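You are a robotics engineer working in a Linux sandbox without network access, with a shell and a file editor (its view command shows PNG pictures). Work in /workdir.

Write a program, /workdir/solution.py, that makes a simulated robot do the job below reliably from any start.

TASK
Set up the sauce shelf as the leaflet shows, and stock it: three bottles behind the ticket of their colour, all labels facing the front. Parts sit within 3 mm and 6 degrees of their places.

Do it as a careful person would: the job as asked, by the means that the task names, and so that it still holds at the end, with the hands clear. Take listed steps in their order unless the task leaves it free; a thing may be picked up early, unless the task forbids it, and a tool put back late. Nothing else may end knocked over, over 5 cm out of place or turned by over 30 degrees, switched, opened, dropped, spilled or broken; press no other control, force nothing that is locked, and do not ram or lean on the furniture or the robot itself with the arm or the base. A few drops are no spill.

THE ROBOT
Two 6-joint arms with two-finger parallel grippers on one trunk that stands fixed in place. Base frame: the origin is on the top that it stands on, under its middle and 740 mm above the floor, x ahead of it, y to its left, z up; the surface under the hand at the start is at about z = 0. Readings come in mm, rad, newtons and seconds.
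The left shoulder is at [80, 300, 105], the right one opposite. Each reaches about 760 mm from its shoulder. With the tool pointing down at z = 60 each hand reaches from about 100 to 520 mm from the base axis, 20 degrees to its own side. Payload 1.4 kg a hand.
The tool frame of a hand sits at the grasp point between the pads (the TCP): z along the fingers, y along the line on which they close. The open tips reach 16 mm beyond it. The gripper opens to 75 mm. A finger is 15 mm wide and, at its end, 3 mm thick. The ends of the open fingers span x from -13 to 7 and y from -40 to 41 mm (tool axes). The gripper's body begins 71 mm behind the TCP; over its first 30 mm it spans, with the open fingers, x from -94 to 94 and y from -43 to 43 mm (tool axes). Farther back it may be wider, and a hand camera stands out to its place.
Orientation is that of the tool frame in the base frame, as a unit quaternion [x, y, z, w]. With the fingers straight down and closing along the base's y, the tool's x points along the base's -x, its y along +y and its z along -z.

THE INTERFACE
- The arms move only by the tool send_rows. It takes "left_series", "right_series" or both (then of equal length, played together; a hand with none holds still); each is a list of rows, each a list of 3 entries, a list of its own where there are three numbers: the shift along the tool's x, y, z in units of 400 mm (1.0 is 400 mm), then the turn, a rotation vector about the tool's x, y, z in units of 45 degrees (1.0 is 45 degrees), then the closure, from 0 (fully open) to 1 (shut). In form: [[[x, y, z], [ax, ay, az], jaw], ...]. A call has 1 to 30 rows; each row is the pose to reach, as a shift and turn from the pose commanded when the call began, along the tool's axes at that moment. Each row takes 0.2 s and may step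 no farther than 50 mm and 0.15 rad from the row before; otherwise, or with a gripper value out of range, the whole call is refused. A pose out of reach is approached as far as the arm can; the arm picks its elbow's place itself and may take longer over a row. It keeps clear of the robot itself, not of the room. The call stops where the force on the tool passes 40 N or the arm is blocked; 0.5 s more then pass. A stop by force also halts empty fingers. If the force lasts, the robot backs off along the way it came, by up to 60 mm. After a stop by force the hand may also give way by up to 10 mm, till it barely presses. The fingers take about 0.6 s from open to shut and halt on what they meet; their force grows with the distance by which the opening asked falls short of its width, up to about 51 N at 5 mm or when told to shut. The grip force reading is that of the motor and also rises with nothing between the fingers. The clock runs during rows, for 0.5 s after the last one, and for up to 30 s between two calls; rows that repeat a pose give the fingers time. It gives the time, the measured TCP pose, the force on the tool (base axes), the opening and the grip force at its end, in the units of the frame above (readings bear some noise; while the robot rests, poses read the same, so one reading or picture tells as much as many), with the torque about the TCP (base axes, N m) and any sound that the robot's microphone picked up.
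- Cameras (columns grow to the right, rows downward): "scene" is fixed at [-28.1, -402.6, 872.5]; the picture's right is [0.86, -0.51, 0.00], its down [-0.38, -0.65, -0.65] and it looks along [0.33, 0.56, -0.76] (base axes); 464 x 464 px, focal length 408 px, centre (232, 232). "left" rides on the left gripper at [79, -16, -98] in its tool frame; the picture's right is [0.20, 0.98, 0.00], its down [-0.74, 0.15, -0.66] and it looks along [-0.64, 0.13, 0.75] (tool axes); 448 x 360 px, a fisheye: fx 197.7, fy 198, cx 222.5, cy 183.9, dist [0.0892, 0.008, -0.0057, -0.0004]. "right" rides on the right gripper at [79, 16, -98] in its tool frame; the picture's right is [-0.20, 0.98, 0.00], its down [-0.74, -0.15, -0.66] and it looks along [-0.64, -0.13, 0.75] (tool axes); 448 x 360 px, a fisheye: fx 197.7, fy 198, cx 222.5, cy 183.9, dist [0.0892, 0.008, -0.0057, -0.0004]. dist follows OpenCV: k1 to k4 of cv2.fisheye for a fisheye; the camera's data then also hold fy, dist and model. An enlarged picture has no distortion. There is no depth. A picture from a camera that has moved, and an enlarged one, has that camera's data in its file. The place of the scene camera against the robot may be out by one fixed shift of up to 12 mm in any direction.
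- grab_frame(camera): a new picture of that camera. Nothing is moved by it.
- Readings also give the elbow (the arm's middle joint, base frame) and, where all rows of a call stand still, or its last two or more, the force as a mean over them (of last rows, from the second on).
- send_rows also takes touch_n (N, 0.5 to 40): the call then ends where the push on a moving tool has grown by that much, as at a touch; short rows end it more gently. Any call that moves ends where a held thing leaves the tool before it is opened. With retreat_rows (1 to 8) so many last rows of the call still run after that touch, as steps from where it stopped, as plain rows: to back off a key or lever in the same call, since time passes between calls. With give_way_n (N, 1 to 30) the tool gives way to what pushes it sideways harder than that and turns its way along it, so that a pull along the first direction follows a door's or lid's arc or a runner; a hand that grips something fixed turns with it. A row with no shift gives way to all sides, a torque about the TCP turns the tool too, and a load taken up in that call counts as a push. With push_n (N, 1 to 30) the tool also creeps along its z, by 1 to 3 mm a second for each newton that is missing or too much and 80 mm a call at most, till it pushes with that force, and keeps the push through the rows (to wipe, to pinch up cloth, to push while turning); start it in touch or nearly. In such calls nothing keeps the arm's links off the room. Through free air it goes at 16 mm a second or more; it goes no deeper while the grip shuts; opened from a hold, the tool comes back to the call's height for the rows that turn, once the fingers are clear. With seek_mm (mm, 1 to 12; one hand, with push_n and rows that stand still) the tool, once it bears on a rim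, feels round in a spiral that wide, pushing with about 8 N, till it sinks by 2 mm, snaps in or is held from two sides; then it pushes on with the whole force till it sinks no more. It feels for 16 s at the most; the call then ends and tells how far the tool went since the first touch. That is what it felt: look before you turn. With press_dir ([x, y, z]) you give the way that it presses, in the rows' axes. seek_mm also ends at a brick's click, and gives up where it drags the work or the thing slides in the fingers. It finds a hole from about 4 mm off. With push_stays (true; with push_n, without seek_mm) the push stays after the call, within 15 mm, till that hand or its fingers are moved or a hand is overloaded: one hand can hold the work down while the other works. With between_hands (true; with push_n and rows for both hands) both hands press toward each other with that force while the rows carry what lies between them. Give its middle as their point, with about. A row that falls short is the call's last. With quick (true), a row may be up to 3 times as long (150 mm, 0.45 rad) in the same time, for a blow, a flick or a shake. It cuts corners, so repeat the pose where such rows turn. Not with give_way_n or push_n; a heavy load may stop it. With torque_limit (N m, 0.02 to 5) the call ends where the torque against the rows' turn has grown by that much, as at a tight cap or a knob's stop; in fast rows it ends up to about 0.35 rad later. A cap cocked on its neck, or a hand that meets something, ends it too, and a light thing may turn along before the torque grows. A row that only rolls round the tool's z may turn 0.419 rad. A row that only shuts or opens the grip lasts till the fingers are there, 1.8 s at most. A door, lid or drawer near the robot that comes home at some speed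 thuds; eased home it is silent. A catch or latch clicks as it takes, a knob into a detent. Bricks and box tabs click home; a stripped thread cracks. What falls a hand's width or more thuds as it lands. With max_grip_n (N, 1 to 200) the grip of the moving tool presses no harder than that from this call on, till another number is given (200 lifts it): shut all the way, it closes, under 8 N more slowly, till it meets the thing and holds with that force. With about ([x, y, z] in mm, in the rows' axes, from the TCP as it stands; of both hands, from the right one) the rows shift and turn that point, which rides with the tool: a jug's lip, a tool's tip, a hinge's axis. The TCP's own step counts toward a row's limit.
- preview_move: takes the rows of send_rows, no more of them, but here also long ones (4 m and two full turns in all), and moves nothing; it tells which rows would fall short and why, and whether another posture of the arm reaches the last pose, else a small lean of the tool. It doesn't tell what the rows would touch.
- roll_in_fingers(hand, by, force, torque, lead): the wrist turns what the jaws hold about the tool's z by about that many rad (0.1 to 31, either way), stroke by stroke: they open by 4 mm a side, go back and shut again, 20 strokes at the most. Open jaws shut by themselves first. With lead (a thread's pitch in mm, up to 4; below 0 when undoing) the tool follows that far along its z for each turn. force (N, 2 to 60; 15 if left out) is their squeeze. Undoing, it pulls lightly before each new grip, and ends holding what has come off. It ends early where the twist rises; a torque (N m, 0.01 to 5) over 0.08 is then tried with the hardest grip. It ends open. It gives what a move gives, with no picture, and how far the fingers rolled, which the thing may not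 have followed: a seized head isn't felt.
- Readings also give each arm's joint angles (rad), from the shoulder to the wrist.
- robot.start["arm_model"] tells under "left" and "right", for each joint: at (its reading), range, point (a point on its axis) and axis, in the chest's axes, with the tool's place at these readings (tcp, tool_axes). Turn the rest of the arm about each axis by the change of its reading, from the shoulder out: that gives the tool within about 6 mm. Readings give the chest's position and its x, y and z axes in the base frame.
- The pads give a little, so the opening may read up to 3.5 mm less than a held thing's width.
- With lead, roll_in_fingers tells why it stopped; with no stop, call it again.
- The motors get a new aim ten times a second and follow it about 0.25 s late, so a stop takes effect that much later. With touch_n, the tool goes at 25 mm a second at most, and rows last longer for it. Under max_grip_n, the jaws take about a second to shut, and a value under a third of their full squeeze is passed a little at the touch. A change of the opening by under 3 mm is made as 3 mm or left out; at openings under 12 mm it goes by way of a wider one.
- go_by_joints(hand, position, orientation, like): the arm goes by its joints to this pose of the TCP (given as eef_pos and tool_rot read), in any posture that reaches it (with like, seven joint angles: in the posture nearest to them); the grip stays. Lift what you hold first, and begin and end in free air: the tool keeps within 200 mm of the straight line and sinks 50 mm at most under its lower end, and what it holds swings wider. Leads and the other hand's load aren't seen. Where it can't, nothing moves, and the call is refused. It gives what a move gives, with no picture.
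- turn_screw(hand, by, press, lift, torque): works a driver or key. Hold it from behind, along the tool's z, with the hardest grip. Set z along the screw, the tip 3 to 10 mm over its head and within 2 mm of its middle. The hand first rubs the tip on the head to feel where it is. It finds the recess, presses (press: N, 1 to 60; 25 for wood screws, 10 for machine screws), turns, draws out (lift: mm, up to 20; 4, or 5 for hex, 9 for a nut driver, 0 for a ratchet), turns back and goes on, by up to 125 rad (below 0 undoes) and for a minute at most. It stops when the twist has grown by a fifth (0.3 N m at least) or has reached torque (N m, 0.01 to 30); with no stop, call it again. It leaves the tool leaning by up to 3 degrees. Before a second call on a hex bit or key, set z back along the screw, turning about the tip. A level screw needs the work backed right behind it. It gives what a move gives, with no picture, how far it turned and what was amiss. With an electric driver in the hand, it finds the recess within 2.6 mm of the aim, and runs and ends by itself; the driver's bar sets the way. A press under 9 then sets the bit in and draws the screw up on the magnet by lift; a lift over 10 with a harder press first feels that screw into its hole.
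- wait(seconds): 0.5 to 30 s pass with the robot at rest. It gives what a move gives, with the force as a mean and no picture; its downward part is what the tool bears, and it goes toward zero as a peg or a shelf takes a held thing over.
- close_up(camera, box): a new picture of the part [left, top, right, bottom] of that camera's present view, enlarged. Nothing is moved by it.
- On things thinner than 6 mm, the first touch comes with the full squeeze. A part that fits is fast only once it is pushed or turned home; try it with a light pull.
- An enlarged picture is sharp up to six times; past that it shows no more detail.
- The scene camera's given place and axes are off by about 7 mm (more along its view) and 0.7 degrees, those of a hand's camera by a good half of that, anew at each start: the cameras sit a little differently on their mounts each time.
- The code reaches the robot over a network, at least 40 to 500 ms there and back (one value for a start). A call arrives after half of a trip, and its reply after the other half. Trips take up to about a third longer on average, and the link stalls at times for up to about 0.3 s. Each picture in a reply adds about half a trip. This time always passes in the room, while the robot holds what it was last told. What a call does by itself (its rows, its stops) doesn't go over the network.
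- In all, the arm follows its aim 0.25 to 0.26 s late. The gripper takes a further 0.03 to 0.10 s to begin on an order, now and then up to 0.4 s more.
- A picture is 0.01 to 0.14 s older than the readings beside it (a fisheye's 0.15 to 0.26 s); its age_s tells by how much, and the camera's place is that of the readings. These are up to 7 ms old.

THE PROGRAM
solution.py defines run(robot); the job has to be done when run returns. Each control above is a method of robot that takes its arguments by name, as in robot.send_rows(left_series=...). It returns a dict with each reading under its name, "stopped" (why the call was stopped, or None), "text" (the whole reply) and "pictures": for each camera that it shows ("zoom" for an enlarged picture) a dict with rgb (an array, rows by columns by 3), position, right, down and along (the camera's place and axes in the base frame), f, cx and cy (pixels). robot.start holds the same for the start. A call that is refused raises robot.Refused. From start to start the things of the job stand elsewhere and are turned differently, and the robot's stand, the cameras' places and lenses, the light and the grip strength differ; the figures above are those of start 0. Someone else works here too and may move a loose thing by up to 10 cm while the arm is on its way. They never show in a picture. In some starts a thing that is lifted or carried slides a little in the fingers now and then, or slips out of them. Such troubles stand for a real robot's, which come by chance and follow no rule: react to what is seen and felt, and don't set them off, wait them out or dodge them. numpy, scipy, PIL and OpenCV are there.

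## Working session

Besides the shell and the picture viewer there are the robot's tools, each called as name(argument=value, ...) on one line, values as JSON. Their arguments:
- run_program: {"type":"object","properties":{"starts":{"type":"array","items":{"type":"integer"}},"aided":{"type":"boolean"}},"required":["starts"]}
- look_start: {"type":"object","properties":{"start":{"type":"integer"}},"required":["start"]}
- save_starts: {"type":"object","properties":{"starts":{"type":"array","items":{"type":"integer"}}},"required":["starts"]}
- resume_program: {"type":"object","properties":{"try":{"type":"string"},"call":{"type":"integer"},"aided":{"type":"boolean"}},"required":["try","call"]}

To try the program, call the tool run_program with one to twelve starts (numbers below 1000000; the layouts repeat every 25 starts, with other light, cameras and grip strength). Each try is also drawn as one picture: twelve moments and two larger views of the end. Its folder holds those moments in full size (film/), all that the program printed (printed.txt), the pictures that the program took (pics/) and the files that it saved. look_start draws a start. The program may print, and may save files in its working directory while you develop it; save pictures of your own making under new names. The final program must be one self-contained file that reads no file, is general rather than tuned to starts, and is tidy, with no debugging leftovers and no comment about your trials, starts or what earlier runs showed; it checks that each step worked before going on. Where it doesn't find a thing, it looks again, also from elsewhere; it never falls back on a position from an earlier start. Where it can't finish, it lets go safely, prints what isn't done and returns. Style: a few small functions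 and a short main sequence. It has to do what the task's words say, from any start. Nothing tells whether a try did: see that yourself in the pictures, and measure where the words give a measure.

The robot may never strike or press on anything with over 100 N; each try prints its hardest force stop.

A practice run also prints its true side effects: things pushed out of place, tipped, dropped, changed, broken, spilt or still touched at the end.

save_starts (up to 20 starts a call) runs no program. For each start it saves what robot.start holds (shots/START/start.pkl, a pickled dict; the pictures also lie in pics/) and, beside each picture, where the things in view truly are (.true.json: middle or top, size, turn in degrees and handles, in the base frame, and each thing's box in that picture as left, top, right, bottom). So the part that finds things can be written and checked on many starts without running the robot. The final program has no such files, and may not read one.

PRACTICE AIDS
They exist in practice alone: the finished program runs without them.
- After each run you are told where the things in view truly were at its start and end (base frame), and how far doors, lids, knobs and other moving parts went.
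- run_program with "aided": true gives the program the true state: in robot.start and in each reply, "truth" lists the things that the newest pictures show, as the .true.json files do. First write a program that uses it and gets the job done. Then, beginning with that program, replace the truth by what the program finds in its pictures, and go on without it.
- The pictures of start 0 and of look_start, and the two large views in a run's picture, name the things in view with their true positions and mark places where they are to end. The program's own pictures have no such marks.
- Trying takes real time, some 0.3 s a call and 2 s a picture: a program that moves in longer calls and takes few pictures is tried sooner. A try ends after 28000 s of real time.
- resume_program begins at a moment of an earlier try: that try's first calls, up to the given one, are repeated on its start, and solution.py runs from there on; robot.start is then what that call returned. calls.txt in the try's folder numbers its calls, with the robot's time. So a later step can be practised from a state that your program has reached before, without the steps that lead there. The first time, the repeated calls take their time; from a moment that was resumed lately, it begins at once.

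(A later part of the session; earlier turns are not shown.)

```bash
cd /workdir; sed -n 1,130p src/survey.py; grep -n "ROWS_Y" src/*.py tmp/*.py
```

```text
from motion import *

ALL_YAWS = rad(np.arange(0, 360, 5))


def fixed(*boxes):
    return np.eye(4), np.array(boxes)


def corners_of(thing):
    return carry(thing.T, outline(thing.shape))


def middle_of(thing):
    return at(thing.T, thing.shape.boxes[0, :3])


def nearest_arm(cell, point):
    """The nearest arm whose hand is empty."""
    return min(cell.arms.values(), key=lambda arm: (arm.held is not None, norm(point - BASE[arm.side])))


def taken_by(cell, margin, but=None):
    """A test of which points of the bench lie near the robot, the leaflet or a known thing."""
    solids = [(t.T, t.shape.boxes) for t in cell.things if t.parent is None and t is not but] + [cell.bounds["leaflet"]]

    def taken(points):
        near = [distances(points + [0, 0, 10], *solid) < margin for solid in solids]
        return np.any(near + [norm(points - base) < 80 for base in BASE.values()] + [points[:, 0] < 70], 0)
    return taken


def sweep(cell):
    """Pans both raised arms over the bench; returns the pictures."""
    pictures = []
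    for arm in (cell.arms["right"], cell.arms["left"]):
        follow(cell, cell.other(arm), [PARKED[cell.other(arm).side]])
        for share in (-0.9, -0.2, 0.4, 1.0):
            follow(cell, arm, [PARKED[arm.side] * [share, 1, 1, 1, 1, 1]])
            pictures.append(cell.snap(arm.side))
            if arm.side == "left" and share in (-0.9, 1.0):
                pictures.append(cell.snap("scene"))
    return pictures


def redraw(cell, pictures):
    """Brings the places that pictures were taken from up to date with the belief."""
    for picture in pictures:
        arm = picture.camera.parent
        hand = arm.fk(picture.read + cell.belief.x[arm.offset]) if arm else np.eye(4)
        picture.T = hand @ picture.camera.on_parent


def best_turn(cell, picture, thing, T, turns, sigma):
    """Tries the thing at T in several turns, and takes the one whose edges fit the picture."""
    shares = []
    for yaw in turns:
        thing.put(None, T @ flat(0, 0, yaw), sigma)
        match = cell.match(picture, thing, cell.parts_on(thing))
        shares.append(match.share * (match.count > 40))
    thing.put(None, T @ flat(0, 0, turns[np.argmax(shares)]), sigma)
    return cell.locate(picture, thing, cell.parts_on(thing))


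def find_block(cell, pictures, thing, turns, sigma, middle=(300, 150), span=560, yaws=ALL_YAWS):
    """Finds the deck, the rack or the ticket holder by its colours, and makes sure by a close look."""
    for _, T in likely_places(pictures, cell.spots_of(thing), middle, span, yaws, 6, 3, 90, taken_by(cell, 12, thing)):
        thing.put(None, T, sigma)
        arm = nearest_arm(cell, T[:3, 3])
        for distance in (260, 320):
            if look_from(cell, arm, middle_of(thing), distance):
                pictures.append(cell.snap(arm.side))
                if best_turn(cell, pictures[-1], thing, T, turns, sigma):
                    return
    raise Setback(f"the {thing.shape.name} was not found")


def calibrate(cell, arm, pictures, things):
    """Learns the arm's joint errors and camera mount from views of the deck with the wrist bent each way."""
    for wrist in ((0.0, 0.0), (0.5, 1.2), (-0.5, 1.2), (-0.5, -1.2), (0.5, -1.2), (0.0, 0.0)):
        if look_from(cell, arm, middle_of(cell.deck), 280, lambda Q, rays: -rays[:, 2] - abs(Q[:, 4:] - wrist).sum(1)):
            pictures.append(cell.snap(arm.side))
            for thing in things:
                cell.locate(pictures[-1], thing, cell.parts_on(thing), count=100)


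def find_leaflet(cell, pictures):
    """Finds the leaflet, which tells where the room ends."""
    middle = cell.deck.T[:2, 3] + [200, 0]
    (_, T), = likely_places(pictures, LEAFLET.spots, middle, 200, rad(np.arange(-120, -59, 3)), 6)
    stand = LEAFLET.boxes + [0, -8, 0, 5, 0, 0, 0]
    beside = LEAFLET.boxes + [850, 0, 0, 280, 0, 0, 0]
    cell.bounds["leaflet"] = T, stand
    cell.bounds["next leaflet"] = flat(max(T[0, 3], 530), T[1, 3], -np.pi / 2), beside
    cell.bounds["back wall"] = fixed(box((T[0, 3] + 160, -900, 0), (1400, 1400, 900)))


def find_side_wall(cell, pictures):
    """Finds where the bench ends beyond the rack."""
    least = at(cell.rack.T, (0, IN_RACK["board"], 0))[1] + 160
    points = np.array([[(x, least + y, 0) for y in range(-40, 200, 5)] for x in range(0, 500, 20)])
    views = [sample(p.colours()[BENCH] * p.clear, p.see(points)) > 0.5 for p in pictures if p.name == "left"]
    beyond = 5 * np.percentile(np.cumprod(views, 2).sum(2).max(0), 80) - 50
    cell.bounds["side wall"] = fixed(box((-600, least + max(beyond, 0), 0), (1400, 1400, 900)))


def away(cell, shape):
    """A thing that is yet to be found."""
    return cell.add(shape, None, flat(0, 0, 0, -900), np.zeros(6))


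def find_fixtures(cell, pictures):
    cell.bounds["mast"] = fixed(box((-65, -50, 0), (50, 50, 700), 50))
    cell.bounds["unseen"] = fixed(box((170, -900, 0), (900, 900, 130)), box((60, -200, 0), (200, 220, 130)))
    cell.bounds["leaflet"] = fixed(box((500, -900, 0), (900, 900, 260)))
    cell.deck, cell.rack, cell.holder = (away(cell, shape) for shape in (DECK, RACK, HOLDER))
    for y in IN_RACK["divider"]:
        cell.add(DIVIDER, cell.rack, flat(0, y, 0, RACK_TOP), SEATED)
    for shape, z in ((FENCE, RACK_TOP), (HEADER, 5.0), (BOARD, RACK_TOP)):
        cell.add(shape, cell.rack, flat(0, IN_RACK[shape.name], 0, z), SEATED)
    for x in IN_HOLDER:
        cell.add(ANY_TICKET, cell.holder, flat(x, 0, 0, HOLDER_TOP), SEATED)
    (_, T), = likely_places(pictures, cell.spots_of(cell.rack), (300, 200), 560, ALL_YAWS, 8)
    cell.rack.put(None, T, on_bench(15, 4))
    cell.bounds["side wall"] = fixed(box((-600, at(T, (0, IN_RACK["board"], 0))[1] + 165, 0), (1400, 1400, 900)))
    cell.bounds["rack"] = T, np.array([box((-110, 95, 0), (110, 125, 185))])
    find_block(cell, pictures, cell.deck, rad([0, 90, 180, 270]), spread((15, 15, 0), (0, 0, 4)))
    find_leaflet(cell, pictures)
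    calibrate(cell, cell.arms["left"], pictures, [cell.deck])
    redraw(cell, pictures)
src/job.py:18:    for y in ROWS_Y:
src/plan.py:105:                if place.local[1, 3] - ahead > ROWS_Y[-1] - 6]
src/shapes.py:127:ROWS_Y = (59.5, 7.5, -44.5)
tmp/b2.py:21:            col=t.shape.name.split()[0]; row=int(np.argmin([abs(y-t.on_parent[1,3]) for y in ROWS_Y])); goal=np.array([LANES[col],ROWS_Y[row]])
tmp/b3.py:33:        gauged=G.cell(G.L[ig]).things[k].on_parent[:2,3]; t=after.things[k]; col=t.shape.name.split()[0]; row=int(np.argmin([abs(y-gauged[1]) for y in ROWS_Y]))
tmp/b8.py:34:    for y in ROWS_Y: report(f' row {y}',F[abs(F[:,3]-y)<20,4:7])
tmp/f11.py:12:    for y in ROWS_Y:
tmp/f12.py:10:    T=d.T@flat(x,ROWS_Y[0],0,DECK_TOP)
tmp/f2.py:48:      for y in ROWS_Y:
tmp/g1.py:26:            col=b.shape.name.split()[0]; row=int(np.argmin([abs(y-b.on_parent[1,3]) for y in ROWS_Y])); goal=np.array([LANES[col],ROWS_Y[row]])
tmp/g2.py:21:                col=b.shape.name.split()[0]; row=int(np.argmin([abs(y-b.on_parent[1,3]) for y in ROWS_Y])); goal=np.array([LANES[col],ROWS_Y[row]])
tmp/recorder.py:84:def _off(b): p = b.on_parent; return np.r_[p[0, 3] - LANES[b.shape.name.split()[0]], p[1, 3] - min(ROWS_Y, key=lambda y: abs(y - p[1, 3])), np.degrees(yaw_of(p))].round(1)
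tmp/recorder.py:85:def _tag(b): return b.shape.name[0] + str(int(np.argmin([abs(y - b.on_parent[1, 3]) for y in ROWS_Y])))
tmp/score.py:14: **{n+' sauce bottle':[(x,y,95,0,360) for y in ROWS_Y] for n,x in(('mild',-64),('medium',0),('hot',64))}}
tmp/z2.py:10:for y in ROWS_Y:
tmp/z7.py:20:        near=np.array([LANES[m[2]],min(ROWS_Y,key=lambda y:abs(y-b.on_parent[1,3]))])
```

```bash
cd /workdir; sed -n 130,280p src/survey.py; cat src/motion.py
```

```text
    redraw(cell, pictures)
    find_block(cell, pictures, cell.rack, [0.0, np.pi], on_bench(10, 3))
    del cell.bounds["rack"]
    calibrate(cell, cell.arms["right"], pictures, [cell.deck, cell.rack])
    cell.locate(cell.snap("scene"), cell.deck)
    redraw(cell, pictures)
    find_leaflet(cell, pictures)
    find_side_wall(cell, pictures)
    find_block(cell, pictures, cell.holder, [0.0], on_bench(6, 3))


def inspect(cell, picture, thing, share=0.6):
    """Locates a thing in an enlarged part of the picture, which is returned if the thing is there."""
    zoom = cell.zoom(picture.name, np.vstack([corners_of(t) for t in cell.family(thing)]))
    if not cell.locate(zoom, thing, cell.parts_on(thing), share=share):
        return None
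    if is_round(thing.shape):
        read_label(cell, zoom, thing)
    picture.T = zoom.T
    return zoom


def colour_at(picture, thing, points):
    """Whether a thing is green, yellow or black at these points."""
    r, g, b = np.median(sample(picture.balanced(), picture.see(carry(thing.T, points))), 0) + 0.07
    return "yellow" if b < 0.67 * min(r, g) else "green" if r < 0.76 * g else "black"


def read_tickets(cell, pictures):
    """Finds out each ticket's colour, and turns its frame so that the print is on its front."""
    arm, across = nearest_arm(cell, middle_of(cell.holder)), cell.holder.T[:3, 1]
    band, face = TICKETS["green"].spots[:, :3], np.array(spots(0, 1, (-18, -10, -4, 6, 18), [0], (6, 14, 20)))[:, :3]
    for side in np.array([1, 1, -1, 1]) * np.sign(across[0]):
        if not look_from(cell, arm, middle_of(cell.holder), 240, lambda Q, rays: 2 * side * rays @ across):
            continue
        pictures.append(cell.snap(arm.side))
        zoom, tickets = inspect(cell, pictures[-1], cell.holder), cell.named("ticket")
        names = [colour_at(zoom, ticket, band) for ticket in tickets] if zoom else []
        if set(names) == set(TICKETS):
            for ticket, name in zip(tickets, names):
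                colours = sample(zoom.balanced(), zoom.see(carry(ticket.T, face)))
                printed = np.ptp(np.percentile(np.log(colours[:, 2] / colours[:, 1].clip(0.02) + 0.1), (15, 85))) > 0.5
                turned = printed == (at(inv(ticket.T), zoom.T[:3, 3])[1] > 0)
                ticket.shape = TICKETS[name]
                ticket.put(cell.holder, ticket.local @ flat(0, 0, np.pi * turned), SEATED)
            return
    raise Setback("the tickets could not be told apart")


def in_sight(cell, point, eyes, thing):
    """From which of the eyes the other things leave a point of a thing in view."""
    others = [t for t in cell.things if t is not thing and norm(t.T[:2, 3] - point[:2]) < 260]
    return ~np.any([behind(eyes, point, t.T, t.shape.boxes, 5.0) for t in others] + [eyes[:, 2] < 0], 0)


def confirm_bottle(cell, picture, bottle):
    """Keeps a bottle that may be there if a close look shows its cap, else forgets it."""
    zoom = inspect(cell, picture, bottle, share=0.68)
    twice = any(norm(other.T[:2, 3] - bottle.T[:2, 3]) < 48 for other in cell.named("bottle") if other is not bottle)
    if zoom and not twice:
        bottle.shape = BOTTLES[colour_at(zoom, bottle, np.outer(np.arange(94, 112, 2), UP))]
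    else:
        cell.remove(bottle)


def well_seen(cell, picture, bottle):
    around = {t: inv(bottle.T) @ t.T for t in cell.things}
    C = inv(picture.T) @ bottle.T
    return norm(at(C, (0, 0, 110))) < 300 and len(edges_in_view(picture, [bottle], C, around)) > 56


def overlook(cell, pictures, aims):
    for aim in aims:
        arm = nearest_arm(cell, np.r_[aim, 0] - [0, 60, 0])
        if look_from(cell, arm, (*aim, 100), 230):
            pictures.append(cell.snap(arm.side))


def find_bottles(cell, pictures, middle, span):
    """Looks for the bottles that are missing, by their caps."""
    for attempt in range(4):
        redraw(cell, pictures)
        taken, maybe = taken_by(cell, 20), []
        for shape in BOTTLES.values():
            missing = 3 - len(cell.named(shape.name))
            if missing > 0:
                places = likely_places(pictures, shape.spots, middle, span, [0.0], 3, missing + attempt // 2, 45, taken)
                maybe += [cell.add(shape, None, T, on_bench(6, 1)) for _, T in places]
        while maybe:
            first, side = max(maybe, key=lambda b: b.T[1, 3]), turn(2, (0, 1, -1, 0.5)[attempt])[:, 0]
            point = at(first.T, (0, 0, 90))
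            arm = nearest_arm(cell, point - [0, 80, 0])
            look_from(cell, arm, point, 220, lambda Q, rays: rays @ side - 3 * abs(rays[:, 2] + 0.75))
            pictures.append(cell.snap(arm.side))
            for bottle in [b for b in maybe if b is first or well_seen(cell, pictures[-1], b)]:
                maybe.remove(bottle)
                confirm_bottle(cell, pictures[-1], bottle)


def search_bottles(cell, pictures):
    """Looks all over the bench beside the deck, if any bottles are missing."""
    if len(cell.named("bottle")) < 3 * len(BOTTLES):
        y = cell.deck.T[1, 3]
        overlook(cell, pictures, [(300, y - 180), (330, y - 330), (480, y - 280)])
        find_bottles(cell, pictures, (380, y - 150), 420)


def find_again(cell, thing):
    """Looks round where a thing stood on the bench and is no more."""
    was, pictures = thing.T, []
    overlook(cell, pictures, was[:2, 3] + [(0, 0), (40, 70), (40, -70)])
    if is_round(thing.shape):
        cell.remove(thing)
        return find_bottles(cell, pictures, was[:2, 3], 180)
    try:
        find_block(cell, pictures, thing, [0.0], on_bench(8, 3), was[:2, 3], 160, yaw_of(was) + rad(np.arange(-45, 46, 3)))
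    except Setback:
        thing.put(None, was, on_bench(4, 2))
        raise


def map_clutter(cell, pictures):
    """Marks what else stands on the bench, in place of the cover over all that was unseen."""
    xs, ys = np.arange(90, 700, 15.0), np.arange(-600, 780, 15.0)
    points, views, bare = np.array(list(itertools.product(xs, ys, [0.0]))), 0.0, 0.0
    for picture in pictures:
        eye, uv = picture.T[:3, 3], picture.see(points)
        seen = picture.shows(uv) * ramp(eye[2] / norm(eye - points), 0.35, 0.9)
        for thing in cell.things:
            seen[seen > 0] *= ~behind(points[seen > 0], eye, thing.T, thing.shape.boxes, 8.0)
        r, g, b = np.moveaxis(np.log(sample(picture.balanced(), uv) + 0.02), -1, 0)
        views, bare = views + seen, bare + seen * (abs(r - g + 0.28) < 0.2) * (abs(b - g + 0.195) < 0.155)
    clutter = np.where(views > 0.5, (bare < 0.45 * views) & ~taken_by(cell, 22)(points), ~taken_by(cell, 90)(points))
    clutter = cv2.morphologyEx(np.uint8(clutter.reshape(len(xs), -1)), cv2.MORPH_OPEN, np.ones((3, 3)))
    runs = [(x, np.flatnonzero(np.diff(np.r_[0, row, 0])).reshape(-1, 2)) for x, row in zip(xs, clutter)]
    cell.bounds["unseen"] = fixed(box((800, 0, 0), (810, 10, 10)),
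                                  *(box((x - 10, ys[a] - 10, 0), (x + 10, ys[b - 1] + 10, 110)) for x, ends in runs for a, b in ends))


def survey(cell):
    """Finds all that the job needs, and learns how the arms truly stand."""
    cell.things, pictures = [], sweep(cell)
    find_fixtures(cell, pictures)
    read_tickets(cell, pictures)
    for _ in range(3):
        search_bottles(cell, pictures)
    redraw(cell, pictures)
    map_clutter(cell, pictures)
from room import *

STIFFNESS = np.array([80.0, 80.0, 80.0, 10.0, 10.0, 10.0]) * 1000
DRAG = np.array([4.0, 10.0, 10.0, 10.0, 9.0, 7.0]) / 1000
PARKED = {"left": np.array([1.0, -0.3, 1.47, 1.42, 0, 0]), "right": np.array([-1.0, -0.3, 1.47, 1.42, 0, 0])}


class Setback(Exception):
    """A step did not work out."""


def load_of(arm):
    return Load(arm.held.shape, arm.held.on_parent) if arm.held else None


def room_of(cell, arm, skip=()):
    return Room(cell, arm, max(arm.gap, arm.opening), load_of(arm), skip)


def commands_for(arm, Q):
    """The commands that bring the soft joints to Q, with what the hand carries."""
    commands = Q - arm.error
    if arm.held:
        middle = arm.held.on_parent @ [*arm.held.shape.boxes[0, :3], 1]
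        heights = (fk(arm.side, Q[..., None, :] + 1e-4 * np.eye(7, 6, -1)) @ middle)[..., 2]
        commands = commands + WEIGHTS.get(arm.held.shape.name, 0.0) * (heights[..., 1:] - heights[..., :1]) * 1e4 / STIFFNESS
    return commands


def strain(arm):
    """How far each joint trails its command."""
    return arm.command - commands_for(arm, arm.q)


def order(cell, control, **arguments):
    try:
        return cell.take(control(**arguments))
    except cell.robot.Refused as why:
        raise Setback(f"a move was refused ({why})") from why


def jump(cell, arm, command):
    T = fk(arm.side, command)
    order(cell, cell.robot.go_by_joints, hand=arm.side, position=T[:3, 3].tolist(), like=joints_to(arm.side, command.tolist()),
          orientation=Rotation.from_matrix(T[:3, :3]).as_quat().tolist())
    arm.command = command


def play(cell, arm, commands):
    """Sends commanded joint angles as rows."""
    commands = np.clip(commands, LOW + 0.002, HIGH - 0.002)
    for chunk in np.split(commands, range(22, len(commands), 22)):
        steps = [untwist(T) for T in inv(fk(arm.side, arm.command)) @ fk(arm.side, chunk)]
        rows = [[(x[:3] / 400).tolist(), (x[3:] / rad(45)).tolist(), 1 - arm.opening / 75] for x in steps]
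        reply = order(cell, cell.robot.send_rows, **{arm.side + "_series": rows})
        arm.command = chunk[-1]
        lag = norm(jacobian(arm.side, arm.q)[:3] @ strain(arm))
        trouble = reply["stopped"] or "out of reach" * ("out of reach" in reply["text"]) or "held back" * int(lag > 36)
        if trouble:
            arm.command = np.clip(arm.read, LOW + 0.002, HIGH - 0.002)
            with contextlib.suppress(Setback):
                jump(cell, arm, arm.command)
            raise Setback(f"the {arm.side} arm stopped short ({trouble})")


def grip(cell, arm, opening, rows=1):
    arm.opening = float(opening)
    play(cell, arm, [arm.command] * rows)


def follow(cell, arm, path, mm=36.0):
    """Moves through joint positions, so many mm a row, with a soft start and end and a lead for friction."""
    path = [arm.q, *path]
    dense = np.vstack([np.linspace(a, b, 2 + int(way_length(a, b) / 5)) for a, b in zip(path, path[1:])])
    T = fk(arm.side, dense)
    turned = Rotation.from_matrix((inv(T[:-1]) @ T[1:])[:, :3, :3]).magnitude()
    done = np.r_[0, np.cumsum(np.maximum(norm(np.diff(T[:, :3, 3], axis=0)) / mm, turned / 0.115))]
    count = int(done[-1] + 3)
    pace = np.cumsum(np.minimum(np.minimum(np.arange(count), np.arange(count)[::-1]) * 0.35 + 0.3, 1))
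    share = np.r_[pace / pace[-1], 1]
    Q = np.array([np.interp(share * done[-1], done, column) for column in dense.T]).T
    turns = np.clip(4 * np.diff(Q, axis=0, prepend=[arm.q]), -0.008, 0.008)
    leads = itertools.accumulate(turns, lambda lead, more: np.clip(lead + more, -DRAG, DRAG), initial=strain(arm))
    play(cell, arm, commands_for(arm, Q) + list(leads)[1:])


def straight(start, end):
    x = untwist(inv(start) @ end)
    return [start @ twist(x * share) for share in np.linspace(0, 1, 2 + int(norm(x[:3]) / 10))[1:]]


def glide(cell, arm, *poses, mm=14.0):
    """Moves the tool along straight lines."""
    poses = [arm.T, *poses]
    Q, margin = arm.ik(np.array([T for a, b in zip(poses, poses[1:]) for T in straight(a, b)]))
    if margin.min() < -0.03:
        raise Setback(f"a pose is out of the {arm.side} arm's reach")
    follow(cell, arm, Q, mm)


def nudge(cell, arm, T, mm=6.0):
    """Moves a short way to T, leaning on the joints' friction as hard as it has taken so far."""
    goal = arm.ik(T)[0]
    free = commands_for(arm, goal)
    command = free + np.clip(arm.command + goal - arm.q - free, -0.035, 0.035)
    play(cell, arm, np.linspace(arm.command, command, 2 + int(way_length(arm.command, command) / mm))[1:])


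def settle(cell, arm, T, points=((0, 0, 0), (50, 0, 0)), within=1.0, tries=3):
    """Nudges until these points of the tool are where they are at pose T."""
    for _ in range(tries):
        if (norm(carry(T, points) - carry(arm.T, points)) > within).any():
            nudge(cell, arm, T)


def swoop(cell, arm, start, goal, trim):
    """Backs off to start and goes on to goal. Every joint takes a run-up, so that it drags alike each time.

    The trim is added to the commands; the one that would have been right is returned."""
    a, b = arm.ik(np.array([start, goal]))[0]
    side = np.where(a - b > -0.004, 1, -1)
    a, top, b = commands_for(arm, np.array([a, b + side * np.maximum(abs(a - b), 2 * DRAG + 0.004), b]))
    end = b - side * DRAG + trim
    play(cell, arm, [(arm.command + a) / 2, a, top, *np.linspace(top, end, 6), end])
    return np.clip(strain(arm) + side * DRAG, -0.02, 0.02)


def travel(cell, arm, q, skip=()):
    path = route(room_of(cell, arm, skip), arm.q, q, cell.rng)
    if path is None:
        raise Setback(f"no free way for the {arm.side} arm")
    follow(cell, arm, path)


def park(cell, arm):
    if abs(arm.read - PARKED[arm.side]).max() > 0.06:
        travel(cell, arm, PARKED[arm.side] + arm.error)


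def rise(cell, arm):
    """Takes the arm from where it starts up and back, before anything is known of the bench."""
    pan, start = arm.read[0], fk(arm.side, arm.read)[:3, 3]
    jump(cell, arm, ik(arm.side, pose(start + [0, 0, 45], tool_axes(pan, 0.15)))[0])
    glide(cell, arm, pose(start + [0, 0, 145], tool_axes(pan, 0.65)), mm=30)
    follow(cell, arm, [np.r_[pan, PARKED[arm.side][1:]]])


def viewpoints(cell, arm, point, distance, liking):
    """Free joint positions from which the hand's camera sees a point, the best first."""
    pan = np.arctan2(*(point - BASE[arm.side])[1::-1])
    Q = cell.rng.uniform([pan - 0.9, -1.0, 0.6, 0.2, -0.9, -1.9], [pan + 0.9, 1.2, 2.7, 1.45, 0.9, 1.9], (30000, 6))
    Q = Q[((Q - arm.error > LOW + 0.06) & (Q - arm.error < HIGH - 0.06)).all(1)]
    T = arm.fk(Q)
    eyes = (T @ arm.camera.on_parent)[:, :3, 3]
    rays, far = point - eyes, norm(point - eyes)
    facing = (T[:, :3, :3] @ [-0.35, 0, 0.937] * rays).sum(1) / far
    score = 10 * facing - abs(far - distance) / 120 + liking(Q, rays / far[:, None])
    Q = Q[np.argsort(-score + 9 * (facing < 0.9))[:400]]
    return Q[room_of(cell, arm)(Q) > 12]


def look_from(cell, arm, point, distance=260, liking=lambda Q, rays: -rays[:, 2]):
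    """Takes the hand to where its camera sees the point well."""
    if not cell.other(arm).held:
        park(cell, cell.other(arm))
    for q in viewpoints(cell, arm, np.asarray(point, float), distance, liking)[:4]:
        path = route(room_of(cell, arm), arm.q, q, cell.rng, (250,))
        if path is not None:
            follow(cell, arm, path)
            return True
    return False
```

```bash
cd /workdir; sed -n 60,160p src/plan.py; grep -n "def easy_hold" -A22 src/plan.py; sed -n 118,135p src/shapes.py; cat tmp/g1.py; cat tmp/g7.py; cat tmp/score.py
```

```text
    hand = np.vstack([PALM, BRACKET * [1, 0, 1, 1]])
    free = (distances(carry(poses, hand[:, :3]), np.eye(4), shape.boxes) - hand[:, 3]).min(1) > 8
    clear = distances(carry(poses, FINGER[:, :3] * [1, 0, 1]), np.eye(4), shape.boxes).min(1) > 10
    clear[:3] = False
    return poses[clear.argmax()] if clear.any() and free[:clear.argmax() + 1].all() else None


def grasps_for(shape):
    """The grasps in which the pads lie well on a thing and the rest of the hand is clear of it."""
    grasps = []
    for x, z, heading, lean, width, merit in trial_grasps(shape):
        tool = pose((x, 0, z), tool_axes(rad(heading), rad(lean)))
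        exits = [exit_along(shape, tool, direction) for direction in (-tool[:3, 2], UP, (np.sign(x), 0, 0.2))]
        exits = [T for T in exits if T is not None]
        if exits and distances(at(tool, (0, 0, 8))[None], np.eye(4), shape.boxes) < 1:
            grasps.append(Grasp(tool, width, np.array((exits * 3)[:3]), merit))
    return grasps


GRASPS = {shape.name: grasps_for(shape) for shape in (DIVIDER, FENCE, BOARD, HEADER, *TICKETS.values(), *BOTTLES.values())}


def load_room(cell, thing, poses):
    """How far a thing at each of these poses stays from the others."""
    points = carry(poses, outline(thing.shape))
    solids = [(t.T, t.shape.boxes) for t in cell.things if t is not thing] + list(cell.bounds.values())
    return np.min([distances(points, T, boxes).min(-1) for T, boxes in solids
                   if (abs(carry(inv(T), poses[:, :3, 3])[:, None] - boxes[:, :3]) < boxes[:, 3:6] + 220).all(2).any()]
                  + [np.full(len(poses), 99.0)], 0)


def way_of(thing, steps):
    """Poses from rows of how far a thing's foot is to the back and up, and how many degrees it leans."""
    foot, steps = pose(feet_of(thing).mean(0)), np.array(steps, float)
    return foot @ pose(np.c_[0 * steps[:, 0], steps[:, :2]], turn(0, rad(steps[:, 2]))) @ inv(foot)


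def ways_to(cell, thing, place):
    """The ways into or out of a place that the thing fits through, each with its merit."""
    depth, parent = depth_at(thing, place), place.parent.shape.name if place.parent else None
    aside = {"board": 14, "fence": -10, "ticket": -5, "header": -16}.get(kind(thing), 0) * np.sign(place.local[0, 0])
    if is_round(thing.shape) and parent:
        ways = [(merit - abs(tilt) / 60, [(-ahead - 15, 66, tilt), (-ahead, 55, tilt * (ahead > 20)),
                                          (-ahead, 10, tilt * ahead / 200), (-min(ahead, 4), 9, 0)])
                for merit, ahead in ((1.0, 24), (0.93, 48), (0.85, 95), (0.6, -1)) for tilt in (0, -12, 12)
                if place.local[1, 3] - ahead > ROWS_Y[-1] - 6]
    elif is_round(thing.shape):
        ways = [(1.0, [(0, 140, 0), (0, 14, 0)]), (0.9, [(0, 24, 0), (0, 14, 0)])]
    elif parent is None:
        return [(1.0, np.array([np.eye(4)] * 2))]
    else:
        ways = [(merit, [(aside * (parent != "rack"), depth + up, 0), (0, depth + min(up - 1, 14), 0)])
                for merit, up in ((1.0, 50), (0.96, 24), (0.88, 9))]
        # Tabs that are nearly out of their slots have room to lean.
        ways += [(0.9 - abs(tilt) / 25, [(0, depth + 11, 1.5 * tilt), (0, depth + 3, tilt), (0, depth - 7, 0.4 * tilt), (0, depth - 14, 0.1 * tilt)])
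                 for tilt in (-7, -3.5, -2, 2, 3.5, 7) if thing.shape is BOARD and (parent == "rack" or tilt * place.local[0, 0] < 3)]
    ways = [(merit, way_of(thing, [*steps, (0, 0, 0)])) for merit, steps in ways]
    least, checked = -3.5 if is_round(thing.shape) else 0.5, 2 if thing.shape is BOARD else -1
    return [(merit, way) for merit, way in ways if load_room(cell, thing, pose_of(place) @ way[:checked]).min() > least]


def reach_ease(arm, tools, exact=True):
    """How well the arm gets to tool poses; for exact work it should not be nearly straight."""
    Q, margin = arm.ik(tools)
    return np.minimum(ramp(margin, -0.02, 0.14), ramp(Q[..., 2], 0.5, 1.25).clip(0.12)) if exact else ramp(margin, -0.02, 0.06)


def holds_at(cell, thing, place, arm, grasps, letting_go, other_at=None, ways=None):
    """For each grasp, how easily the hand gets at a thing in a place and moves it in or out."""
    T, ways, holds = pose_of(place), ways or ways_to(cell, thing, place), []
    for _, alike in itertools.groupby(grasps, lambda grasp: grasp.width):
        alike = list(alike)
        tools, exits = np.array([g.tool for g in alike]), np.array([g.exits for g in alike]).swapaxes(0, 1)
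        room = Room(cell, arm, opening_for(thing, alike[0], letting_go), skip=[thing],
                    other_at=PARKED[cell.other(arm).side] if other_at is None else other_at)
        best = [Hold(0.0, arm, grasp, place, None, None) for grasp in alike]

        def ease_of(poses, so_far, exact):
            ease = np.minimum(so_far, reach_ease(arm, T @ poses, exact))
            ease[ease > 0] = np.minimum(ease[ease > 0], ramp(room(arm.ik(T @ poses[ease > 0])[0]), -2.0, 4.0))
            return ease

        for merit, way in ways:
            ease = np.array([merit * hold.grasp.merit > hold.ease for hold in best], float)
            for i, step in enumerate(way[::-1]):
                ease = ease_of(step @ tools, ease, i == 0 and way[0, 2, 2] > 0.9999)
            outside = pose(exits[..., :3, 3], way[0, :3, :3] @ exits[..., :3, :3])
            outs = np.array([ease_of(poses, ease, False) * (1 - 0.02 * i) for i, poses in enumerate(outside)])
            best = [max(hold, Hold(merit * hold.grasp.merit * outs[out, i], arm, hold.grasp, place, outside[out, i], way),
                        key=lambda hold: hold.ease) for i, (hold, out) in enumerate(zip(best, outs.argmax(0)))]
        holds += best
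    return holds


def ease_of_taking(cell, arm, thing):
    return max(hold.ease for hold in holds_at(cell, thing, place_of(thing), arm, GRASPS[thing.shape.name], False))


def easy_hold(cell, thing, way, luck):
    """A hold in which a thing can be moved a little way from where it is. Luck varies the choice."""
    holds = [hold for arm in cell.arms.values()
158:def easy_hold(cell, thing, way, luck):
159-    """A hold in which a thing can be moved a little way from where it is. Luck varies the choice."""
160-    holds = [hold for arm in cell.arms.values()
161-             for hold in holds_at(cell, thing, place_of(thing), arm, GRASPS[thing.shape.name], False, ways=[(1.0, way)])]
162-    hold = max(holds, key=lambda hold: hold.ease * cell.rng.uniform(1 - luck, 1))
163-    if not hold.ease:
164-        raise Setback(f"the {thing.shape.name} is out of reach")
165-    return hold
166-
167-
168-@contextlib.contextmanager
169-def supposed_at(thing, T):
170-    """Lets a thing on the bench count as standing elsewhere for a while."""
171-    thing.local, before = T @ inv(thing.T) @ thing.local, thing.local
172-    yield
173-    thing.local = before
174-
175-
176-def joints_at(hold, step):
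177-    return hold.arm.ik(pose_of(hold.place) @ hold.way[step] @ hold.grasp.tool)[0]
178-
179-
180-def worth(legs):
    boxes = [box((-212, a[1], 0), (212, 200, b[2])) for a, b in zip(steps, steps[1:])]
    return Shape("leaflet", np.array(boxes), np.array(edges), np.array(colours))


CAP_RADIUS, LEAFLET_LEAN = 18.8, rad(35)
DECK_TOP, RACK_TOP, HOLDER_TOP, BOARD_TOP, POCKET = 36.0, 31.0, 19.0, 150.0, 14.0
LANES = {"green": -64.0, "yellow": 0.0, "black": 64.0}
HUES = {"green": GREEN, "yellow": YELLOW, "black": DARK}
DIVIDER_X, DIVIDER_Y, BOARD_Y, FENCE_Y, TICKET_Y = (-96.0, -32.0, 32.0, 96.0), 7.5, 89.2, -73.2, -92.5
ROWS_Y = (59.5, 7.5, -44.5)
IN_RACK = {"divider": (-112.0, -78.0, -44.0, -10.0), "fence": 24.5, "header": 65.5, "board": 109.5}
IN_HOLDER = (-78.0, 0.0, 78.0)

DECK_SLOTS = ([(x, DIVIDER_Y + y, 4, 15) for x in DIVIDER_X for y in (-50, 50)]
              + [(x, y, *size) for x in (-64, 64) for y, size in ((BOARD_Y, (33, 6)), (FENCE_Y, (17, 4)))]
              + [(x, TICKET_Y, 25, 4) for x in LANES.values()])
DECK = slotted("deck", 110, -102.5, 102.5, DECK_TOP, DECK_SLOTS,
               spots(WHITE, 1, (-103, -50, 0, 50, 103), (-82, -20, 30, 96), [DECK_TOP])
"""gauge results vs truth: g1.py RUNGLOB [v]"""
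import sys; sys.path.insert(0,'/workdir/tmp')
from log import *
from b1 import true_deck,NAME
from score import final
np.set_printoptions(precision=1,suppress=True,linewidth=200)
def truth_near(G,i):
    """truth of all things during the gauge that ends at record i"""
    T=[]
    for l in G.L[i::-1]:
        if l['kind']=='mark': break
        if l['kind']=='snap':
            for t in l['truth'] or []:
                if not any(u['name']==t['name'] and norm(np.subtract(u['centre'],t['centre']))<15 for u in T): T.append(t)
    return T
if __name__=='__main__':
  A=[]
  for r in sorted(glob.glob('/workdir/runs/'+sys.argv[1])):
    G=Log(r); n=0
    for i,l in enumerate(G.L):
        if l['kind']=='shift' and len(sys.argv)>2: print('      shift',l['tag'],l['off'])
        if l['kind']!='gauge': continue
        T=truth_near(G,i); TD=true_deck(T); D=inv(TD); c=G.cell(l); o=[]
        for b in c.named('bottle'):
            if b.parent is not c.deck: continue
            col=b.shape.name.split()[0]; row=int(np.argmin([abs(y-b.on_parent[1,3]) for y in ROWS_Y])); goal=np.array([LANES[col],ROWS_Y[row]])
            bel=np.r_[b.on_parent[:2,3]-goal,np.degrees(yaw_of(b.on_parent))]
            u=[u for u in T if u['name'].startswith(NAME[col]) and norm(at(D,u['centre'])[:2]-goal)<15]
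            tr=np.r_[at(D,u[0]['centre'])[:2]-goal,(u[0]['yaw']-np.degrees(yaw_of(TD))+180)%360-180] if u else np.full(3,np.nan)
            A.append(np.r_[G.number,n,row,'gyb'.index(col[0]),bel,tr,b.shifts]); o.append(f"{col[0]}{row} {bel}"+(f"/{tr}" if u else ''))
        if len(sys.argv)>2: print(G.number,l['call'],' '.join(o).replace('[ ','[').replace('  ',' ').replace('  ',' ').replace('[ ','['))
        n+=1
  A=np.array(A); np.save('/workdir/tmp/g1.npy',A)
  for row in range(3):
    B=A[(A[:,2]==row)&~np.isnan(A[:,7])]; E=B[:,7:10]-B[:,4:7]; print('row',row,len(B),'true-bel mean',E.mean(0).round(2).tolist(),'sd',E.std(0).round(2).tolist(),'max',abs(E).max(0))
import numpy as np,collections
np.set_printoptions(precision=1,suppress=True,linewidth=200)
A=np.load('/workdir/tmp/g1.npy') # run n row col bel3 true3 shifts
B=collections.defaultdict(list)
for a in A: B[tuple(a[[0,2,3]])].append(a)
front={(r,n):A[(A[:,0]==r)&(A[:,1]==n),2].max() for r,n in set(map(tuple,A[:,:2]))}
R=collections.defaultdict(list)
for k,L in B.items():
    R['first true',int(k[1])].append(L[0][7:10]); R['first bel',int(k[1])].append(L[0][4:7])
    for a,b in zip(L,L[1:]):
        fa,fb=front[a[0],a[1]],front[b[0],b[1]]
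        if b[10]>a[10]:
            R['after shift true','front' if fb==k[1] else 'hidden'].append(b[7:10]); R['after shift bel','front' if fb==k[1] else 'hidden'].append(b[4:7]); R['shift error','front' if fb==k[1] else 'hidden'].append(b[7:10]-a[7:10]+a[4:7])
        elif fb>fa: R['new row moves',int(fb-k[1])].append(b[7:10]-a[7:10]); R['new row moves bel',int(fb-k[1])].append(b[4:7]-a[4:7])
        else: R['others shifted',0].append(b[7:10]-a[7:10])
    R['last true',int(k[1])].append(L[-1][7:10])
for k in sorted(R):
    X=np.array(R[k]); X=X[~np.isnan(X).any(1)]; d=np.hypot(X[:,0],X[:,1])
    print(k,len(X),'mean',X.mean(0),'sd',X.std(0),'d>2,3:',(d>2).sum(),(d>3).sum(),'yaw>2.5,4.5:',(abs(X[:,2])>2.5).sum(),(abs(X[:,2])>4.5).sum())
for k,L in sorted(B.items()):
    if k[1]==2: print(int(k[0]),'gyb'[int(k[2])],L[0][4:7],L[0][7:10],end=' | ' if k[2]<2 else '\n')
"""true final offsets: score.py RUNGLOB..."""
import sys; sys.path.insert(0,'/workdir/tmp')
from log import *
def final(G):
    last=[l for l in G.snaps if l['truth']]
    end=last[-1]['call']; T=list(last[-1]['truth'])
    moved=max([l['call'] for l in G.L if l['kind']=='snap' and any(a['held'] is not None for a in l['state']['arms'].values())])
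    for l in last[::-1]:
        if l['call']>moved+3:
            for t in l['truth']:
                if not any(u['name']==t['name'] and norm(np.subtract(u['centre'],t['centre']))<15 for u in T): T.append(t)
    return T
W={'lane divider':[(x,7.5,53,90,180) for x in DIVIDER_X],'front fence':[(0,-73,50,0,180)],'back board':[(0,88.7,99,0,180)],'header sign':[(0,88.7,197,0,360)],'price ticket':[(x,-92.3,47,0,360) for x in(-64,0,64)],
 **{n+' sauce bottle':[(x,y,95,0,360) for y in ROWS_Y] for n,x in(('mild',-64),('medium',0),('hot',64))}}
if __name__=='__main__':
  for g in sys.argv[1:]:
    for r in sorted(glob.glob('/workdir/runs/'+g)):
        G=Log(r); T=final(G); d=next(t for t in T if 'deck' in t['name']); D=inv(flat(*d['centre'][:2],rad(d['yaw']))); o=[]; n=0
        for t in T:
            if t['name'] in W:
                p=at(D,t['centre']); w=min(W[t['name']],key=lambda w:norm(p-w[:3])); e=p-w[:3]; a=(t['yaw']-d['yaw']-w[3]+w[4]/2)%w[4]-w[4]/2; n+=1
                if norm(e)>2.5 or abs(a)>3.5: o.append(f"{t['name'].split()[0]}{w[:2]}:{e.round(1).tolist()},{a:.0f}")
        print(r.split('/')[-1],n,' '.join(o))
```

```bash
cd /workdir; python tmp/g7.py; cat tmp/recorder.py | sed -n 60,140p; ls tmp/g*.py; cat tmp/g8.py
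```

```text
('after shift bel', 'front') 4 mean [ 0.6 -0.1  0.4] sd [0.7 1.3 0.5] d>2,3: 1 0 yaw>2.5,4.5: 0 0
('after shift true', 'front') 3 mean [0.2 1.1 2.2] sd [0.5 1.1 2.8] d>2,3: 1 0 yaw>2.5,4.5: 2 0
('first bel', 0) 3 mean [-2.3 -1.5 -0.6] sd [2.1 1.6 0.4] d>2,3: 2 2 yaw>2.5,4.5: 0 0
('first bel', 1) 3 mean [-0.4 -1.2 -0. ] sd [0.6 0.8 0.2] d>2,3: 1 0 yaw>2.5,4.5: 0 0
('first bel', 2) 3 mean [-0.4  0.3  0.5] sd [0.4 0.7 0.3] d>2,3: 0 0 yaw>2.5,4.5: 0 0
('first true', 0) 2 mean [-2.1 -0.4  3.2] sd [3.3 1.6 1. ] d>2,3: 1 1 yaw>2.5,4.5: 1 0
('first true', 1) 2 mean [ 0.1 -0.3 -1.8] sd [0.6 0.7 0. ] d>2,3: 0 0 yaw>2.5,4.5: 0 0
('first true', 2) 2 mean [-0.7  0.6 -0.8] sd [1.1 0.8 0. ] d>2,3: 1 0 yaw>2.5,4.5: 0 0
('last true', 0) 2 mean [1.1 1.8 3.2] sd [0.1 0.3 1. ] d>2,3: 1 0 yaw>2.5,4.5: 1 0
('last true', 1) 2 mean [-0.7  2.3 -2.3] sd [0.6 0.2 0.5] d>2,3: 2 0 yaw>2.5,4.5: 1 0
('last true', 2) 2 mean [-0.7  0.6 -0.8] sd [1.1 0.8 0. ] d>2,3: 1 0 yaw>2.5,4.5: 0 0
('new row moves', 1) 4 mean [-0.2  0.5 -0.2] sd [0.4 0.9 0.4] d>2,3: 1 0 yaw>2.5,4.5: 0 0
('new row moves', 2) 2 mean [0. 0. 0.] sd [0. 0. 0.] d>2,3: 0 0 yaw>2.5,4.5: 0 0
('new row moves bel', 1) 6 mean [-0.1  0.3  0. ] sd [0.4 0.8 0. ] d>2,3: 0 0 yaw>2.5,4.5: 0 0
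('new row moves bel', 2) 3 mean [ 0.3 -0.4  0. ] sd [0.2 0.5 0. ] d>2,3: 0 0 yaw>2.5,4.5: 0 0
('others shifted', 0) 5 mean [0.  0.2 0. ] sd [0.  0.4 0. ] d>2,3: 0 0 yaw>2.5,4.5: 0 0
('shift error', 'front') 3 mean [ 0.3 -0.2  0.3] sd [0.6 0.9 0.5] d>2,3: 0 0 yaw>2.5,4.5: 0 0
203 g [-0.8  0.4  0.1] [-1.7  1.4 -0.8] | 203 y [ 0.2 -0.6  0.9] [ 0.4 -0.1 -0.8] | 203 b [-0.6  1.2  0.4] [nan nan nan]
_after("look_at_feet", lambda r, cell, hold, w=None: say("feet", 1 + bool(w), feet_off(hold.arm.held, hold.place)[[0, -1]].round(1).tolist()))
_after("sinks_in", lambda r, cell, arm, hold, d: say("sinks", r, feet_off(arm.held, hold.place)[[0, -1]].round(1).tolist()))
_after("check", lambda r, cell, t: say("CHECK", t.shape.name, _deg(untwist(inv(t.local) @ t.on_parent))))
_after("settle", lambda r, cell, arm, T, *a, **k: arm.held and say("settled", _deg(untwist(inv(T @ arm.held.on_parent) @ arm.held.T))))
_after("leans", lambda r, cell, board, header: say("LEANS", r, at(inv(cell.deck.T), middle_of(header)).round(1)))
_after("stand", lambda r, cell, arm, hold: say("stood", feet_off(arm.held, hold.place).round(1).tolist()), lambda cell, arm, hold: _H.__setitem__(0, hold))
_after("pick_up", lambda r, cell, thing, hold: say("HELD gap", hold.arm.gap, _deg(untwist(thing.local @ hold.grasp.tool))))
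_after("let_go", lambda r, cell, hold: say("SITS", _H[1].shape.name, _deg(untwist(inv(hold.place.local) @ _H[1].on_parent))), lambda cell, hold: _H.__setitem__(slice(1, 2), [hold.arm.held]))
_after("recover", lambda *a: None, lambda cell, trouble: (say("SETBACK", trouble), cell.snap("scene")))
_after("review", lambda r, cell: [say("REVIEW", t.shape.name, _deg(untwist(t.on_parent))) for t in cell.family(cell.deck)[1:]], mark)
def _wrap(run):
    def go(robot):
        try: run(robot)
        except Exception as e: say('CRASH', _tb.format_exc())
        else: say("FINISHED")
        finally:
            if _CELL:
                _CELL[0].snap("scene"); _dump(kind="end", state=_state(_CELL[0]))
                for t in _CELL[0].things: say("END", t.shape.name, t.T[:3, 3].round(1), round(np.degrees(yaw_of(t.T)), 1))
    return go
if "run" in globals(): run = _wrap(run)
_after("straighten", lambda r, cell, n: say("STRAIGHT", at(inv(cell.deck.T), middle_of(cell.named("header")[0])).round(1)), lambda cell, n: mark(cell))
_after("turn_rack", lambda r, cell, b: say("RACK", cell.rack.T[:2, 3].round(1), np.degrees(yaw_of(cell.rack.T)).round(1)), lambda cell, b: say("RACK was", cell.rack.T[:2, 3].round(1), np.degrees(yaw_of(cell.rack.T)).round(1)))
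_after("bottoms_out", lambda r, cell, arm, hold: say("BORNE", r))
def _off(b): p = b.on_parent; return np.r_[p[0, 3] - LANES[b.shape.name.split()[0]], p[1, 3] - min(ROWS_Y, key=lambda y: abs(y - p[1, 3])), np.degrees(yaw_of(p))].round(1)
def _tag(b): return b.shape.name[0] + str(int(np.argmin([abs(y - b.on_parent[1, 3]) for y in ROWS_Y])))
_after("aim", lambda *a, **k: None, lambda cell, arm, hold, **k: _H.__setitem__(0, hold))
_after("gauge", lambda r, cell, bs: (say("GAUGE", *[f"{_tag(b)}{_off(b)}" for b in bs]), _dump(kind="gauge", state=_state(cell))), lambda cell, bs: mark(cell))
_after("shift", lambda *a: None, lambda cell, b, place: (say("SHIFT", _tag(b), _off(b)), _dump(kind="shift", tag=_tag(b), off=_off(b))))
_after("easy_hold", lambda r, *a: say("EASY", _hold(r)))
def _traced(name):
    g = globals()[name]
    def w(*a, **k):
        try: return g(*a, **k)
        except Setback: raise
        except Exception: say("CRASH", _tb.format_exc()); raise
    globals()[name] = w
for _n in ("survey", "set_up", "review", "straighten"): _traced(_n)
tmp/g1.py
tmp/g2.py
tmp/g3.py
tmp/g4.py
tmp/g5.py
tmp/g6.py
tmp/g7.py
tmp/g8.py
"""predicted label visibility from dedicated viewpoints"""
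import sys; sys.path.insert(0,'/workdir/tmp')
from log import *
np.set_printoptions(precision=1,suppress=True,linewidth=200)
for run in sys.argv[1:]:
    G=Log('031_start'+run); seen=set()
    for l in G.L:
        if l['kind']!='gauge': continue
        c=G.cell(l); B=[b for b in c.named('bottle') if b.parent is c.deck]
        if len(B) in seen: continue
        seen.add(len(B)); y=min(b.on_parent[1,3] for b in B); F=sorted([b for b in B if b.on_parent[1,3]<y+15],key=lambda b:b.on_parent[0,3])
        for a in c.arms.values(): a.read=PARKED[a.side]
        for b in F:
          o=[]
          for arm in c.arms.values():
            point=at(b.T,(0,-26,52)); front=b.T[:3,1]
            def liking(Q,rays): return 5*rays@front+4*in_sight(c,point,point-200*rays,b)
            Q=viewpoints(c,arm,point,200,liking)
            if not len(Q): o.append('none'); continue
            arm.read=Q[0]-arm.error; G.now=next(m for m in G.snaps if m['cam']==arm.side and m['box'] is None); p=c.snap(arm.side)
            W=[unrolled(c,p,t)[2] for t in F]; o.append(f"{arm.side[0]} eye {at(inv(b.T),p.T[:3,3]).round(-1).astype(int)} W {[int(w.sum()) for w in W]} text {[int(w[60:104,130:230].sum()) for w in W]}"); arm.read=PARKED[arm.side]
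          print(run,len(B),b.shape.name[0],*o,sep=' | ')
```

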